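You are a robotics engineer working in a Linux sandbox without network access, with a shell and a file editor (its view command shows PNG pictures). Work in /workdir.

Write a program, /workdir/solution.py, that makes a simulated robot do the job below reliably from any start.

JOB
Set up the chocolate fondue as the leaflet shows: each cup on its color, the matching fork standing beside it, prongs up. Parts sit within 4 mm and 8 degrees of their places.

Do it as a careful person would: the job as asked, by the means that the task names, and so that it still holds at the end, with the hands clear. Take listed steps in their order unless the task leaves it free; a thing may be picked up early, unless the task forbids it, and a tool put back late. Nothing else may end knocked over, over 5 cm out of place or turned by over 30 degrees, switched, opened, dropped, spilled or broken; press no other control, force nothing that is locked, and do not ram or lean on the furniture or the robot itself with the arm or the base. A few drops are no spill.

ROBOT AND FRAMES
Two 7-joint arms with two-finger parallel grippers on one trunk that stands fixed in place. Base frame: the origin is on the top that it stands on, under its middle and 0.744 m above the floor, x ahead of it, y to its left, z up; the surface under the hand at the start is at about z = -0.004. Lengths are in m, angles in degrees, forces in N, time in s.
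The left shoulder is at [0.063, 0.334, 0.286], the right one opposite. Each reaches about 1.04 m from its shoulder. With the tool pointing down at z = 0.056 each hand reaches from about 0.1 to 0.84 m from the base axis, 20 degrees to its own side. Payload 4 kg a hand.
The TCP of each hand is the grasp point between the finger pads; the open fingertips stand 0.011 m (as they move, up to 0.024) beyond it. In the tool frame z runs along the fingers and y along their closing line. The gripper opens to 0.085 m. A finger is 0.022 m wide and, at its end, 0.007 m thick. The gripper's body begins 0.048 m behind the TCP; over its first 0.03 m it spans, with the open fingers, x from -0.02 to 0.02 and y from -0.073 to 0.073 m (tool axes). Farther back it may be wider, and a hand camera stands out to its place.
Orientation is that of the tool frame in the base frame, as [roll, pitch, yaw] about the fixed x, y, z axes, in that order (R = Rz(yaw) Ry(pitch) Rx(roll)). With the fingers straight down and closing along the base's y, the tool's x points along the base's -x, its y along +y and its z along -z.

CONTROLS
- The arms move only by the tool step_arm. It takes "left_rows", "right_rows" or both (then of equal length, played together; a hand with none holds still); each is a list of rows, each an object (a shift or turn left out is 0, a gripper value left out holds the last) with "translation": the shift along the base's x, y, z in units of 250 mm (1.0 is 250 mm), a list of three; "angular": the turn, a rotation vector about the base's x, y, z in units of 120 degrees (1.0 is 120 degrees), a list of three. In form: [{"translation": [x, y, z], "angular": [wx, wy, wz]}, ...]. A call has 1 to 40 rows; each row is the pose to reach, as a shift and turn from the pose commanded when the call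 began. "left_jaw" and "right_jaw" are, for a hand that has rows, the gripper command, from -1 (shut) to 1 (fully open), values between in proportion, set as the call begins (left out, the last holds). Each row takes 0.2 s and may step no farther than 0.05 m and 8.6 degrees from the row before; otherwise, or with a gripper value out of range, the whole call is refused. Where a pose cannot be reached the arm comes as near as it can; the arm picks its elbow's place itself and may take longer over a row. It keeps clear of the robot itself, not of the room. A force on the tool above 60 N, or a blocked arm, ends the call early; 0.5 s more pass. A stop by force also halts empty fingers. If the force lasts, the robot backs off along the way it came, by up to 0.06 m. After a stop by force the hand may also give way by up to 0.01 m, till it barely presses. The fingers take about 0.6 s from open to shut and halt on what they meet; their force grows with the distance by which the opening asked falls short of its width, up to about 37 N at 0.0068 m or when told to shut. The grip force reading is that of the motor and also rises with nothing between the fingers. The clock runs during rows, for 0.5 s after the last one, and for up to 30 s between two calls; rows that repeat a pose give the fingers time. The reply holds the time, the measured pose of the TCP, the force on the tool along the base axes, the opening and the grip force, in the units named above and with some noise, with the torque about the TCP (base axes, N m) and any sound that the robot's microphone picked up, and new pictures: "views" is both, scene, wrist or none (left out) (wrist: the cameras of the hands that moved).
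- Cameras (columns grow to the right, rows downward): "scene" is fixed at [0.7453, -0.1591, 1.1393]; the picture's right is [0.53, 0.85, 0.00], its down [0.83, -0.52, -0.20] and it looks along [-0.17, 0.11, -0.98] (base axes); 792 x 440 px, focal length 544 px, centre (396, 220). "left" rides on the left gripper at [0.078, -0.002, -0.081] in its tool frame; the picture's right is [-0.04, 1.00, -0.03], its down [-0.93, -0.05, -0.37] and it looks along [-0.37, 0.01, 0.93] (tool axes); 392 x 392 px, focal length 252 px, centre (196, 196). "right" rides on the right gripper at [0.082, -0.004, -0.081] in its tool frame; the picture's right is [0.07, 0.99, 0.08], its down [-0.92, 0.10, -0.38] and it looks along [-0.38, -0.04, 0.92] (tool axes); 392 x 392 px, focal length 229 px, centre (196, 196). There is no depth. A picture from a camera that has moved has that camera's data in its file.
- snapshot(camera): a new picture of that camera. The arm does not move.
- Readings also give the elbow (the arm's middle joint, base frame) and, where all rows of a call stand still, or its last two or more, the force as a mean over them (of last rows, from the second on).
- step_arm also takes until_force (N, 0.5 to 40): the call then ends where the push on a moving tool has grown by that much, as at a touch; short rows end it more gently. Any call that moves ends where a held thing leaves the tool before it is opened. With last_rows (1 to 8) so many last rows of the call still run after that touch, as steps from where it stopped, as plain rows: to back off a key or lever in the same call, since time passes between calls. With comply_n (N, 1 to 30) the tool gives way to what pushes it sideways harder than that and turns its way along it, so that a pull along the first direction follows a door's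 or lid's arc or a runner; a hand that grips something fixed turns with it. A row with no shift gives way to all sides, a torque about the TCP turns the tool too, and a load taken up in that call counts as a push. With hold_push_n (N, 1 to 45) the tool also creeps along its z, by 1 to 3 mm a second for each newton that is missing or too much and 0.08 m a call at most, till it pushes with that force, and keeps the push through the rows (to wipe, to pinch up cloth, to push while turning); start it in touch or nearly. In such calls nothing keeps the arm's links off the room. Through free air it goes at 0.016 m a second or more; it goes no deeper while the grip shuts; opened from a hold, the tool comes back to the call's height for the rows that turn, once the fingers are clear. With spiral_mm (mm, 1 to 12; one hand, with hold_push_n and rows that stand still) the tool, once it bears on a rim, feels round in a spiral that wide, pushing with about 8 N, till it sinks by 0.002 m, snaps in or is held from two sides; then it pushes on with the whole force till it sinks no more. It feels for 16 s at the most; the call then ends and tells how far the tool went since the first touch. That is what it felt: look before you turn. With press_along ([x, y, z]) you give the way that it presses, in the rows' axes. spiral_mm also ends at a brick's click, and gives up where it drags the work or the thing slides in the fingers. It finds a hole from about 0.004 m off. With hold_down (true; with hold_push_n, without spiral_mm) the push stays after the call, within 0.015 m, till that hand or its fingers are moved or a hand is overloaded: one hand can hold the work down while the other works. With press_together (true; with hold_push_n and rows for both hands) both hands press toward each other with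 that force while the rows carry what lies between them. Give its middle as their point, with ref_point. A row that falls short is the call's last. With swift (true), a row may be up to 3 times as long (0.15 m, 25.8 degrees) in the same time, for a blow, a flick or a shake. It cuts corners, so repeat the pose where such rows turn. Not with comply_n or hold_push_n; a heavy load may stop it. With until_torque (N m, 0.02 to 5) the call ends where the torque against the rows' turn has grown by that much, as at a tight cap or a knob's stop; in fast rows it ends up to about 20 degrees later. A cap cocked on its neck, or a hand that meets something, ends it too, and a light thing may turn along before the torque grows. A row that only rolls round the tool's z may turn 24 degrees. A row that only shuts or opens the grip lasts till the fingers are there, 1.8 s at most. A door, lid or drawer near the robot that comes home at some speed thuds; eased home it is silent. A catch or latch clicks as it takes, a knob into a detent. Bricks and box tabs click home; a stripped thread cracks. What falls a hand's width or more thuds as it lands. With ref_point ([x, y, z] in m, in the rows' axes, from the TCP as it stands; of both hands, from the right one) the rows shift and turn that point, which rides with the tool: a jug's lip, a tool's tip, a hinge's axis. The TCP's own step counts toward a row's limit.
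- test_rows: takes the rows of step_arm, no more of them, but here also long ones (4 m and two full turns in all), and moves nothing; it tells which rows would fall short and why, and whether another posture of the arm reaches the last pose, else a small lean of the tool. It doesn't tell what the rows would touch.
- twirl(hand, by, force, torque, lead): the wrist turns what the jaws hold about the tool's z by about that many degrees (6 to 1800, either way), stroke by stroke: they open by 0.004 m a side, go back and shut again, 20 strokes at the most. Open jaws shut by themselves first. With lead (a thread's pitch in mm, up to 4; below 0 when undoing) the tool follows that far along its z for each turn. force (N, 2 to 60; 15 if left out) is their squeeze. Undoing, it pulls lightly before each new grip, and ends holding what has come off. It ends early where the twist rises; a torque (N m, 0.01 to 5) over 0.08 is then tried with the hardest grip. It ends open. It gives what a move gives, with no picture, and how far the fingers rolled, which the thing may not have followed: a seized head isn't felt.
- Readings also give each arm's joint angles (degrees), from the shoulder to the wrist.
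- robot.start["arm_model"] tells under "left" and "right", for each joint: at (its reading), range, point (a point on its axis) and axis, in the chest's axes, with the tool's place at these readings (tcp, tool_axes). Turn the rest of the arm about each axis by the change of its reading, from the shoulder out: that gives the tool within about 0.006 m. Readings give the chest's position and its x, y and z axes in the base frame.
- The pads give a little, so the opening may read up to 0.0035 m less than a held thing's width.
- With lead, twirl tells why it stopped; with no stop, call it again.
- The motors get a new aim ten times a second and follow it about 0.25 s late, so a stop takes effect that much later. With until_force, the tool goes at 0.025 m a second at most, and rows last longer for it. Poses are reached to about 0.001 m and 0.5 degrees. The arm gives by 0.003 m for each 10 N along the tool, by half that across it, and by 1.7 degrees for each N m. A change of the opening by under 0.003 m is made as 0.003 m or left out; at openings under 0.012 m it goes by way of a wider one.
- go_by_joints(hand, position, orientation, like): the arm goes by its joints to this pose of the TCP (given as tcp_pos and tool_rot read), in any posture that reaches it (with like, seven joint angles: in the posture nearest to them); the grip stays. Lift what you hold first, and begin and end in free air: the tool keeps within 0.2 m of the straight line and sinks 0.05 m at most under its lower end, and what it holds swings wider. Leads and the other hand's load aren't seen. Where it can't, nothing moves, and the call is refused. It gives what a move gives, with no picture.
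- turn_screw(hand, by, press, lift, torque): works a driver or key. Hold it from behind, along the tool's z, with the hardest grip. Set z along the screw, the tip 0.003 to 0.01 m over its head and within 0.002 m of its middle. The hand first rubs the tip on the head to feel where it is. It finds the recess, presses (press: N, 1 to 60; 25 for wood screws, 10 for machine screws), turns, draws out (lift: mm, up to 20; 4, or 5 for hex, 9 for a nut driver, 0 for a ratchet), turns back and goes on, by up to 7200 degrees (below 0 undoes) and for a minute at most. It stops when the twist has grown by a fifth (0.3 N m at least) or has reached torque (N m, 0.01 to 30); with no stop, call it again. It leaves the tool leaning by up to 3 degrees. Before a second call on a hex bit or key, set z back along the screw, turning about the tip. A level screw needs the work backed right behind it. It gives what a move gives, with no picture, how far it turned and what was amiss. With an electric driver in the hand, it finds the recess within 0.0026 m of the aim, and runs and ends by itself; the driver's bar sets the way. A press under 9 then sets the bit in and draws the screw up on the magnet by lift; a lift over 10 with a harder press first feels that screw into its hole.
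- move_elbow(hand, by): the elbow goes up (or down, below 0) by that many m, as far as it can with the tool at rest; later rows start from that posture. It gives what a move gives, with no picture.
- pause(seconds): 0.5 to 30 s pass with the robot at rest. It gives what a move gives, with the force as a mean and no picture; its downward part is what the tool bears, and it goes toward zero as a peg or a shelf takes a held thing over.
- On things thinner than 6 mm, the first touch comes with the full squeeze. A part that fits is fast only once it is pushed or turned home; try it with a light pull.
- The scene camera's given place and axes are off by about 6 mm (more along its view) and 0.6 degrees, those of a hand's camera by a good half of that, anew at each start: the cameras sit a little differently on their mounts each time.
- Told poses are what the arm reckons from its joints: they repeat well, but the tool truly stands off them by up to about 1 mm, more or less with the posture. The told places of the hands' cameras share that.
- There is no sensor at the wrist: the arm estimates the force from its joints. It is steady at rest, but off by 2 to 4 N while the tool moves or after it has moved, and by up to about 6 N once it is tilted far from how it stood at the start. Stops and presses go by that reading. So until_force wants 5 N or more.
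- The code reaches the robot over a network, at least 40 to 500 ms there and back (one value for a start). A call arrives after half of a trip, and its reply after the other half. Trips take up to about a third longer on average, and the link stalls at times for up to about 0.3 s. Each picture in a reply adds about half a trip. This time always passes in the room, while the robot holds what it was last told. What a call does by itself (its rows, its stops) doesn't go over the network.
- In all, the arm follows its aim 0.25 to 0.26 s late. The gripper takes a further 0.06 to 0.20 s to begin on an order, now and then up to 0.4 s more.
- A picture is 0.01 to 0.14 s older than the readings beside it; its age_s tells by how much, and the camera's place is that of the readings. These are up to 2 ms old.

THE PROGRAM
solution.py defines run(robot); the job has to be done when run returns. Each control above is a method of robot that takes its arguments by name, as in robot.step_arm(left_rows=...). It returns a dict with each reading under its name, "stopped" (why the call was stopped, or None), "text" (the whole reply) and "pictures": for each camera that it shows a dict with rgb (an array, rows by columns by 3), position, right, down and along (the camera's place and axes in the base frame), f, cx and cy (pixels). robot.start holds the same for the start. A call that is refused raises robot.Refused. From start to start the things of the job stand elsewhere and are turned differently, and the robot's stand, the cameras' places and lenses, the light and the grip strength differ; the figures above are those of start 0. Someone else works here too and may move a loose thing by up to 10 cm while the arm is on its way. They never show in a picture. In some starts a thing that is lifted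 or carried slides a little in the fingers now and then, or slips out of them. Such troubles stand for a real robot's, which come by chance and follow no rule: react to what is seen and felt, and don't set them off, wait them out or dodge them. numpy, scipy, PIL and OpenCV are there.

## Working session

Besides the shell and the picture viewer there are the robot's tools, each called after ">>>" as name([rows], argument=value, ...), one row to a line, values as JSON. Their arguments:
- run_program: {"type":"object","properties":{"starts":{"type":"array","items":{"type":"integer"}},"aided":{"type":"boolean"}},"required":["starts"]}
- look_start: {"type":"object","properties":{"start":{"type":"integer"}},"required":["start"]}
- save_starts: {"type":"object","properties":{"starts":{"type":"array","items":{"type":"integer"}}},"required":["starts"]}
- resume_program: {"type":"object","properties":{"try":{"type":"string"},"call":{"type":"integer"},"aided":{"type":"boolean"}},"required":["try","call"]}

Start 0 reads:
clock: 0.0
left_tcp_pos: [0.3667, 0.084, 0.3384]
left_tool_rot: [-180.0, -0.1, -179.9]
left_contact_force: [0.0, 0.0, 0.0]
left_moment: [0.0, 0.0, 0.0]
left_opening: 0.0853
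left_grip_force: 0.1
left_joint angles: [35.7, 11.5, -3.6, 87.7, 0.7, 80.9, 140.6]
left_elbow: [0.131, 0.286, 0.698]
right_tcp_pos: [0.4707, -0.2716, 0.335]
right_tool_rot: [-180.0, 0.1, 180.0]
right_contact_force: [0.0, 0.0, 0.0]
right_moment: [0.0, 0.0, 0.0]
right_opening: 0.0853
right_grip_force: 0.1
right_joint angles: [-36.8, 30.6, -74.6, 83.1, 29.5, 88.2, 143.5]
right_elbow: [0.2211, -0.463, 0.651]
chest position: [-0.0001, 0.0, 0.2861]
chest axes: [[1.0, -0.0002, 0.0], [0.0002, 1.0, 0.0], [0.0, 0.0, 1.0]]
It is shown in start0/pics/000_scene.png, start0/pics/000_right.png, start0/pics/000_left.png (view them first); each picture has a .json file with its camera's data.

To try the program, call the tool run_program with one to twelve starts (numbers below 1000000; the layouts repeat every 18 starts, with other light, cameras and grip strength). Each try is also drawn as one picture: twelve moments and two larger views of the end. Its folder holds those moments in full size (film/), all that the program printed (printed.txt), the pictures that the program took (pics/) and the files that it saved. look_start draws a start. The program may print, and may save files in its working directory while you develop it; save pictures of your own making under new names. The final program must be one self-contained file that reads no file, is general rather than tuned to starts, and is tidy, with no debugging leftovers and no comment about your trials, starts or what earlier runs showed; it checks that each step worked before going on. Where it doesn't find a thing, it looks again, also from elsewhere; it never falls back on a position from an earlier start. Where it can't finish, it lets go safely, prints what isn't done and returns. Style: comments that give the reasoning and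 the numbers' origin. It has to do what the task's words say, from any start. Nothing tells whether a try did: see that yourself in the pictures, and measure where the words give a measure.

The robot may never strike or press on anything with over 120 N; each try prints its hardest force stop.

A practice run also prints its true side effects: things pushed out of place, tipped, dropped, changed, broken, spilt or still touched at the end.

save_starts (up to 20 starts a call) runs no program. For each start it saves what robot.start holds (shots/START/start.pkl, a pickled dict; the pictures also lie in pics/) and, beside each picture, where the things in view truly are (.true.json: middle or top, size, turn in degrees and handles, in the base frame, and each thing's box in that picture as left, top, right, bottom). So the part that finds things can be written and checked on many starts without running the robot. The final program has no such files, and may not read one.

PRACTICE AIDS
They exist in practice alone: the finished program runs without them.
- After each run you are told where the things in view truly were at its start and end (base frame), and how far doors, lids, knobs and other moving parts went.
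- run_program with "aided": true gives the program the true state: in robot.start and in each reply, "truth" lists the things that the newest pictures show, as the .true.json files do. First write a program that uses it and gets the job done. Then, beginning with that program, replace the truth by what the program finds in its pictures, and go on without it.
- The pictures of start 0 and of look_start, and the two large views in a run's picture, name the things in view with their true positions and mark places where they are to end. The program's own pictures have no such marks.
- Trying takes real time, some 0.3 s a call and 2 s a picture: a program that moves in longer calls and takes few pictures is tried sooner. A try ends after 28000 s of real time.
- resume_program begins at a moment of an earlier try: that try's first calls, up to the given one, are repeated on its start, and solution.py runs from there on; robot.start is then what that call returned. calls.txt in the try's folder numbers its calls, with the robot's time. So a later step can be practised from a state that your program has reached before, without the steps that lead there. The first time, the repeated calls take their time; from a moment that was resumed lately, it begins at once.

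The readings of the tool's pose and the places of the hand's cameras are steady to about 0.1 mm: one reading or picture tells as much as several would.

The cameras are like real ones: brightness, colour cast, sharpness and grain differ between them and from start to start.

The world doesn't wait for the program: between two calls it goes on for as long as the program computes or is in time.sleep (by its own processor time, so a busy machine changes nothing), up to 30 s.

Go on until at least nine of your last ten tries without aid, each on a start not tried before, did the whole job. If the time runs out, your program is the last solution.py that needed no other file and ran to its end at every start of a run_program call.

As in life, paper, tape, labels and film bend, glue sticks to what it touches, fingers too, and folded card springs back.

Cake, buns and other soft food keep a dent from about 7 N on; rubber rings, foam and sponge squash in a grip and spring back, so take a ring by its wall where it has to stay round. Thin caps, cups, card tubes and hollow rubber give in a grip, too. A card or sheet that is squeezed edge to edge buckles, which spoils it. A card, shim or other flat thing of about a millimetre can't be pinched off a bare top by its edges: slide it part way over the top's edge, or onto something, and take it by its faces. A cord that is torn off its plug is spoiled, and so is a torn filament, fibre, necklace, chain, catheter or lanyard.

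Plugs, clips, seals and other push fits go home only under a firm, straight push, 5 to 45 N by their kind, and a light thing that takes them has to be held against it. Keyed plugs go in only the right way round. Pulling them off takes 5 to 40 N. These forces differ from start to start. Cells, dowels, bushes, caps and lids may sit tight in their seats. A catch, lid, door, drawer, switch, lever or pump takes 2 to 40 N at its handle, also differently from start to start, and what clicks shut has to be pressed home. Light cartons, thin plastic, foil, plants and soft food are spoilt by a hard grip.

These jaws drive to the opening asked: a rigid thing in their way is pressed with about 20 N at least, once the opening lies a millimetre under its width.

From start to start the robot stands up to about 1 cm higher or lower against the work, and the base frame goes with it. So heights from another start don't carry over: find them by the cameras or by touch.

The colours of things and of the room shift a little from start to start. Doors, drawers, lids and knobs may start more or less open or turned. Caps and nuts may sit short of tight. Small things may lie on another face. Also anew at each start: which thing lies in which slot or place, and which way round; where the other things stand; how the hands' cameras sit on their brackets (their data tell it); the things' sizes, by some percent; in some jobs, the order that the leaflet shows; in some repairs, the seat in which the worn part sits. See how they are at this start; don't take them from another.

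```bash
cd /workdir; ls -laR . | head -50; cat start0/pics/*.json; nproc; free -g; python3 -c "import cv2, scipy, numpy; print(cv2.__version__, scipy.__version__, numpy.__version__)"
```

```text
.:
total 16
drwxr-xr-x  4 agent agent 4096 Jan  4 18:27 .
drwxr-xr-x 22 root  root  4096 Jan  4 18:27 ..
drwxr-xr-x  2 agent agent 4096 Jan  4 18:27 pics
drwxr-xr-x  3 agent agent 4096 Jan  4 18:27 start0

./pics:
total 8
drwxr-xr-x 2 agent agent 4096 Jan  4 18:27 .
drwxr-xr-x 4 agent agent 4096 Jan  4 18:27 ..

./start0:
total 12
drwxr-xr-x 3 agent agent 4096 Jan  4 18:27 .
drwxr-xr-x 4 agent agent 4096 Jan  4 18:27 ..
drwxr-xr-x 2 agent agent 4096 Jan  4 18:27 pics

./start0/pics:
total 964
drwxr-xr-x 2 agent agent   4096 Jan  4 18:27 .
drwxr-xr-x 3 agent agent   4096 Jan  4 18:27 ..
-rw-r--r-- 1 agent agent    198 Jan  1  1970 000_left.json
-rw-r--r-- 1 agent agent 219509 Jan  1  1970 000_left.png
-rw-r--r-- 1 agent agent    198 Jan  1  1970 000_right.json
-rw-r--r-- 1 agent agent 208458 Jan  1  1970 000_right.png
-rw-r--r-- 1 agent agent    198 Jan  1  1970 000_scene.json
-rw-r--r-- 1 agent agent 534108 Jan  1  1970 000_scene.png
{"position": [0.2895, 0.0834, 0.4204], "right": [0.0372, 0.9989, 0.0279], "down": [0.9287, -0.0449, 0.3681], "along": [0.3689, 0.0122, -0.9294], "f": 252.0, "cx": 196.0, "cy": 196.0, "age_s": 0.106}{"position": [0.389, -0.2765, 0.4169], "right": [-0.0747, 0.9942, -0.0777], "down": [0.921, 0.0986, 0.377], "along": [0.3824, -0.0435, -0.9229], "f": 228.9, "cx": 196.0, "cy": 196.0, "age_s": 0.107}{"position": [0.7453, -0.1591, 1.1393], "right": [0.5309, 0.8474, 0.0], "down": [0.8306, -0.5204, -0.1981], "along": [-0.1678, 0.1052, -0.9802], "f": 544.0, "cx": 396.0, "cy": 220.0, "age_s": 0.109}2
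               total        used        free      shared  buff/cache   available
Mem:               3           0           3           0           0           3
Swap:              0           0           0
4.12.0 1.16.1 2.3.5
```

View /workdir/start0/pics/000_scene.png

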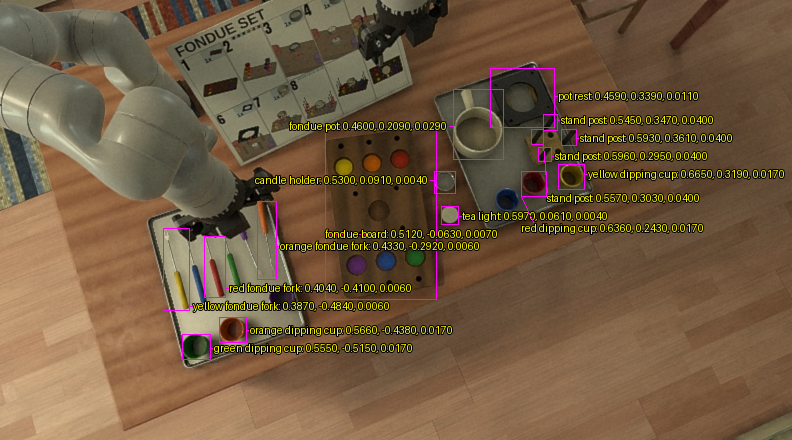

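View /workdir/start0/pics/000_right.png

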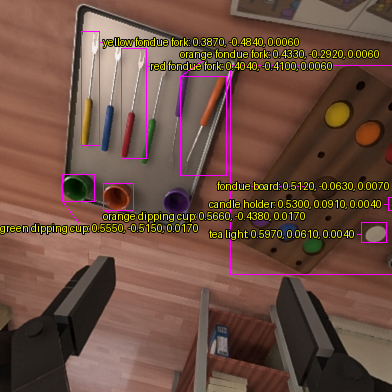

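View /workdir/start0/pics/000_left.png

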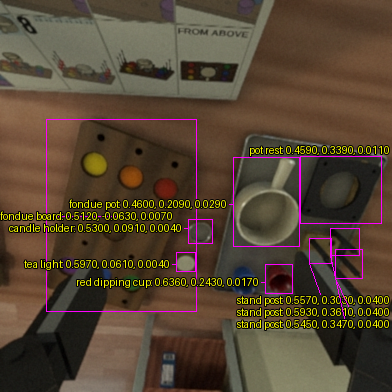

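>>> save_starts(starts=[0,1,2,3,4,5,6,7,8,9,10,11,12,13,14,15,16,17])

```text
shots/0: start.pkl, pics/000_scene.true.json, pics/000_right.true.json, pics/000_left.true.json
shots/1: start.pkl, pics/000_scene.true.json, pics/000_right.true.json, pics/000_left.true.json
shots/2: start.pkl, pics/000_scene.true.json, pics/000_right.true.json, pics/000_left.true.json
shots/3: start.pkl, pics/000_scene.true.json, pics/000_right.true.json, pics/000_left.true.json
shots/4: start.pkl, pics/000_scene.true.json, pics/000_right.true.json, pics/000_left.true.json
shots/5: start.pkl, pics/000_scene.true.json, pics/000_right.true.json, pics/000_left.true.json
shots/6: start.pkl, pics/000_scene.true.json, pics/000_right.true.json, pics/000_left.true.json
shots/7: start.pkl, pics/000_scene.true.json, pics/000_right.true.json, pics/000_left.true.json
shots/8: start.pkl, pics/000_scene.true.json, pics/000_right.true.json, pics/000_left.true.json
shots/9: start.pkl, pics/000_scene.true.json, pics/000_right.true.json, pics/000_left.true.json
shots/10: start.pkl, pics/000_scene.true.json, pics/000_right.true.json, pics/000_left.true.json
shots/11: start.pkl, pics/000_scene.true.json, pics/000_right.true.json, pics/000_left.true.json
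shots/12: start.pkl, pics/000_scene.true.json, pics/000_right.true.json, pics/000_left.true.json
shots/13: start.pkl, pics/000_scene.true.json, pics/000_right.true.json, pics/000_left.true.json
shots/14: start.pkl, pics/000_scene.true.json, pics/000_right.true.json, pics/000_left.true.json
shots/15: start.pkl, pics/000_scene.true.json, pics/000_right.true.json, pics/000_left.true.json
shots/16: start.pkl, pics/000_scene.true.json, pics/000_right.true.json, pics/000_left.true.json
shots/17: start.pkl, pics/000_scene.true.json, pics/000_right.true.json, pics/000_left.true.json
```

```bash
cd /workdir; ls -R shots | head -30; cat shots/0/pics/*scene.true.json
```

```text
shots:
0
1
10
11
12
13
14
15
16
17
2
3
4
5
6
7
8
9

shots/0:
pics
start.pkl

shots/0/pics:
000_left.json
000_left.png
000_left.true.json
000_right.json
000_right.png
{"time_s": 0.0, "things": [{"name": "fondue board", "centre": [0.512, -0.063, 0.007], "size": [0.342, 0.19, 0.023], "yaw": -24.0, "tilt": 0, "foot_top_z": [-0.004, 0.019], "box": [325, 129, 436, 299]}, {"name": "candle holder", "centre": [0.53, 0.091, 0.004], "size": [0.044, 0.044, 0.016], "yaw": 85.0, "tilt": 0, "foot_top_z": [-0.004, 0.012], "box": [434, 171, 455, 193]}, {"name": "tea light", "centre": [0.597, 0.061, 0.004], "size": [0.036, 0.036, 0.015], "yaw": 54.0, "tilt": 0, "foot_top_z": [-0.004, 0.011], "box": [441, 206, 458, 224]}, {"name": "stand post", "centre": [0.596, 0.295, 0.04], "size": [0.011, 0.011, 0.08], "yaw": 171.0, "tilt": 0, "foot_top_z": [0.0, 0.08], "box": [538, 147, 551, 161]}, {"name": "stand post", "centre": [0.557, 0.303, 0.04], "size": [0.011, 0.011, 0.08], "yaw": 159.0, "tilt": 0, "foot_top_z": [0.0, 0.08], "box": [531, 129, 543, 144]}, {"name": "stand post", "centre": [0.593, 0.361, 0.04], "size": [0.011, 0.011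, 0.08], "yaw": -64.0, "tilt": 0, "foot_top_z": [0.0, 0.08], "box": [561, 129, 576, 145]}, {"name": "stand post", "centre": [0.545, 0.347, 0.04], "size": [0.011, 0.011, 0.08], "yaw": -121.0, "tilt": 0, "foot_top_z": [0.0, 0.08], "box": [543, 114, 557, 130]}, {"name": "pot rest", "centre": [0.459, 0.339, 0.011], "size": [0.11, 0.11, 0.008], "yaw": -102.0, "tilt": 0, "foot_top_z": [0.007, 0.015], "box": [490, 68, 554, 127]}, {"name": "fondue pot", "centre": [0.46, 0.209, 0.029], "size": [0.101, 0.148, 0.059], "yaw": -109.0, "tilt": 0, "foot_top_z": [0.0, 0.059], "box": [453, 89, 503, 159]}, {"name": "red dipping cup", "centre": [0.636, 0.243, 0.017], "size": [0.049, 0.047, 0.035], "yaw": 45.0, "tilt": 0, "foot_top_z": [0.0, 0.034], "box": [521, 171, 546, 196]}, {"name": "red fondue fork", "centre": [0.404, -0.41, 0.006], "size": [0.011, 0.011, 0.181], "yaw": -103.0, "tilt": 90, "foot_top_z": [0.0, 0.011], "box": [204, 236, 225, 297]}, {"name": "orange dipping cup", "centre": [0.566, -0.438, 0.017], "size": [0.049, 0.047, 0.035], "yaw": -83.0, "tilt": 0, "foot_top_z": [0.0, 0.035], "box": [219, 317, 246, 342]}, {"name": "orange fondue fork", "centre": [0.433, -0.292, 0.006], "size": [0.011, 0.011, 0.181], "yaw": 71.0, "tilt": 90, "foot_top_z": [0.0, 0.011], "box": [257, 201, 276, 279]}, {"name": "yellow dipping cup", "centre": [0.665, 0.319, 0.017], "size": [0.049, 0.047, 0.035], "yaw": 39.0, "tilt": 0, "foot_top_z": [0.0, 0.034], "box": [558, 164, 584, 189]}, {"name": "yellow fondue fork", "centre": [0.387, -0.484, 0.006], "size": [0.011, 0.011, 0.181], "yaw": -103.0, "tilt": 90, "foot_top_z": [0.0, 0.011], "box": [163, 228, 189, 310]}, {"name": "green dipping cup", "centre": [0.555, -0.515, 0.017], "size": [0.049, 0.047, 0.035], "yaw": 15.0, "tilt": 0, "foot_top_z": [0.0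, 0.035], "box": [182, 334, 210, 359]}]}
```

```bash
cd /workdir; cat > /tmp/a.py <<'E'
import pickle, numpy as np, json, cv2
from PIL import Image
s=pickle.load(open('shots/0/start.pkl','rb'))
for k,v in s.items():
    if k!='pictures': print(k, v)
for k,v in s['pictures'].items():
    print(k,{a:(b if a!='rgb' else b.shape) for a,b in v.items()})
im=Image.fromarray(s['pictures']['scene']['rgb']).resize((1584,880),Image.LANCZOS); im.save('/tmp/s0.png')
ims=[pickle.load(open(f'shots/{i}/start.pkl','rb'))['pictures']['scene']['rgb'] for i in range(18)]
print([i.shape for i in ims])
for j in range(3):
    g=np.vstack([np.hstack(ims[j*6+2*r:j*6+2*r+2]) for r in range(3)])
    Image.fromarray(g).save(f'/tmp/g{j}.png')
E
python3 /tmp/a.py
```

```text
stopped None
text clock: 0.0
left_tcp_pos: [0.3667, 0.084, 0.3384]
left_tool_rot: [-180.0, -0.1, -179.9]
left_contact_force: [0.0, 0.0, 0.0]
left_moment: [0.0, 0.0, 0.0]
left_opening: 0.0853
left_grip_force: 0.1
left_joint angles: [35.7, 11.5, -3.6, 87.7, 0.7, 80.9, 140.6]
left_elbow: [0.131, 0.286, 0.698]
right_tcp_pos: [0.4707, -0.2716, 0.335]
right_tool_rot: [-180.0, 0.1, 180.0]
right_contact_force: [0.0, 0.0, 0.0]
right_moment: [0.0, 0.0, 0.0]
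right_opening: 0.0853
right_grip_force: 0.1
right_joint angles: [-36.8, 30.6, -74.6, 83.1, 29.5, 88.2, 143.5]
right_elbow: [0.2211, -0.463, 0.651]
chest position: [-0.0001, 0.0, 0.2861]
chest axes: [[1.0, -0.0002, 0.0], [0.0002, 1.0, 0.0], [0.0, 0.0, 1.0]]
clock 0.0
left_tcp_pos [0.3667, 0.084, 0.3384]
left_tool_rot [-180.0, -0.1, -179.9]
left_contact_force [0.0, 0.0, 0.0]
left_moment [0.0, 0.0, 0.0]
left_opening 0.0853
left_grip_force 0.1
left_joint angles [35.7, 11.5, -3.6, 87.7, 0.7, 80.9, 140.6]
left_elbow [0.131, 0.286, 0.698]
right_tcp_pos [0.4707, -0.2716, 0.335]
right_tool_rot [-180.0, 0.1, 180.0]
right_contact_force [0.0, 0.0, 0.0]
right_moment [0.0, 0.0, 0.0]
right_opening 0.0853
right_grip_force 0.1
right_joint angles [-36.8, 30.6, -74.6, 83.1, 29.5, 88.2, 143.5]
right_elbow [0.2211, -0.463, 0.651]
chest position [-0.0001, 0.0, 0.2861]
chest axes [[1.0, -0.0002, 0.0], [0.0002, 1.0, 0.0], [0.0, 0.0, 1.0]]
arm_model {'left': {'at': [35.65, 11.53, -3.59, 87.69, 0.71, 80.9, 140.63], 'range': [[-175.0, 175.0], [-126.0, 126.0], [-175.0, 175.0], [2.0, 145.0], [-175.0, 175.0], [-117.0, 117.0], [-175.0, 175.0]], 'point': [[0.06, 0.33, -0.1283], [0.0631, 0.3344, 0.0], [0.101, 0.315, 0.2062], [0.1311, 0.2856, 0.4124], [0.2864, 0.1504, 0.3792], [0.3672, 0.084, 0.3623], [0.3669, 0.084, 0.1948]], 'axis': [[0.0, 0.0, -1.0], [0.5828, 0.8126, 0.0], [0.1624, -0.1165, 0.9798], [0.6315, 0.7752, -0.0125], [0.7641, -0.625, -0.1597], [0.6331, 0.7741, -0.0003], [-0.0014, 0.0008, -1.0]], 'slides': [False, False, False, False, False, False, False], 'tcp': [0.3667, 0.0841, 0.0528], 'tool_axes': [[-1.0, -0.0016, 0.0014], [-0.0016, 1.0, 0.0008], [-0.0014, 0.0008, -1.0]]}, 'right': {'at': [-36.76, 30.6, -74.62, 83.12, 29.5, 88.15, 143.46], 'range': [[-175.0, 175.0], [-126.0, 126.0], [-175.0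, 175.0], [2.0, 145.0], [-175.0, 175.0], [-117.0, 117.0], [-175.0, 175.0]], 'point': [[0.06, -0.33, -0.1283], [0.0568, -0.3343, 0.0], [0.1388, -0.4035, 0.1811], [0.2213, -0.4631, 0.3653], [0.3855, -0.3346, 0.362], [0.4705, -0.2715, 0.3587], [0.4708, -0.2714, 0.1913]], 'axis': [[0.0, 0.0, 1.0], [0.5985, 0.8011, 0.0], [-0.4078, 0.3047, -0.8607], [-0.5061, 0.7092, 0.4908], [-0.8033, -0.5948, 0.031], [-0.5951, 0.8037, -0.0016], [-0.002, 0.0006, 1.0]], 'slides': [False, False, False, False, False, False, False], 'tcp': [0.471, -0.2715, 0.0492], 'tool_axes': [[-1.0, 0.0004, -0.002], [0.0004, 1.0, -0.0006], [0.002, -0.0006, -1.0]]}}
scene {'position': array([ 0.7453, -0.1591,  1.1393]), 'right': array([0.5309, 0.8474, 0.    ]), 'down': array([ 0.8306, -0.5204, -0.1981]), 'along': array([-0.1678,  0.1052, -0.9802]), 'f': 544.0, 'cx': 396.0, 'cy': 220.0, 'age_s': 0.109, 'rgb': (440, 792, 3)}
right {'position': array([ 0.389 , -0.2765,  0.4169]), 'right': array([-0.0747,  0.9942, -0.0777]), 'down': array([0.921 , 0.0986, 0.377 ]), 'along': array([ 0.3824, -0.0435, -0.9229]), 'f': 228.9, 'cx': 196.0, 'cy': 196.0, 'age_s': 0.107, 'rgb': (392, 392, 3)}
left {'position': array([0.2895, 0.0834, 0.4204]), 'right': array([0.0372, 0.9989, 0.0279]), 'down': array([ 0.9287, -0.0449,  0.3681]), 'along': array([ 0.3689,  0.0122, -0.9294]), 'f': 252.0, 'cx': 196.0, 'cy': 196.0, 'age_s': 0.106, 'rgb': (392, 392, 3)}
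[(440, 792, 3), (440, 792, 3), (440, 792, 3), (440, 792, 3), (440, 792, 3), (440, 792, 3), (440, 792, 3), (440, 792, 3), (440, 792, 3), (440, 792, 3), (440, 792, 3), (440, 792, 3), (440, 792, 3), (440, 792, 3), (440, 792, 3), (440, 792, 3), (440, 792, 3), (440, 792, 3)]
```

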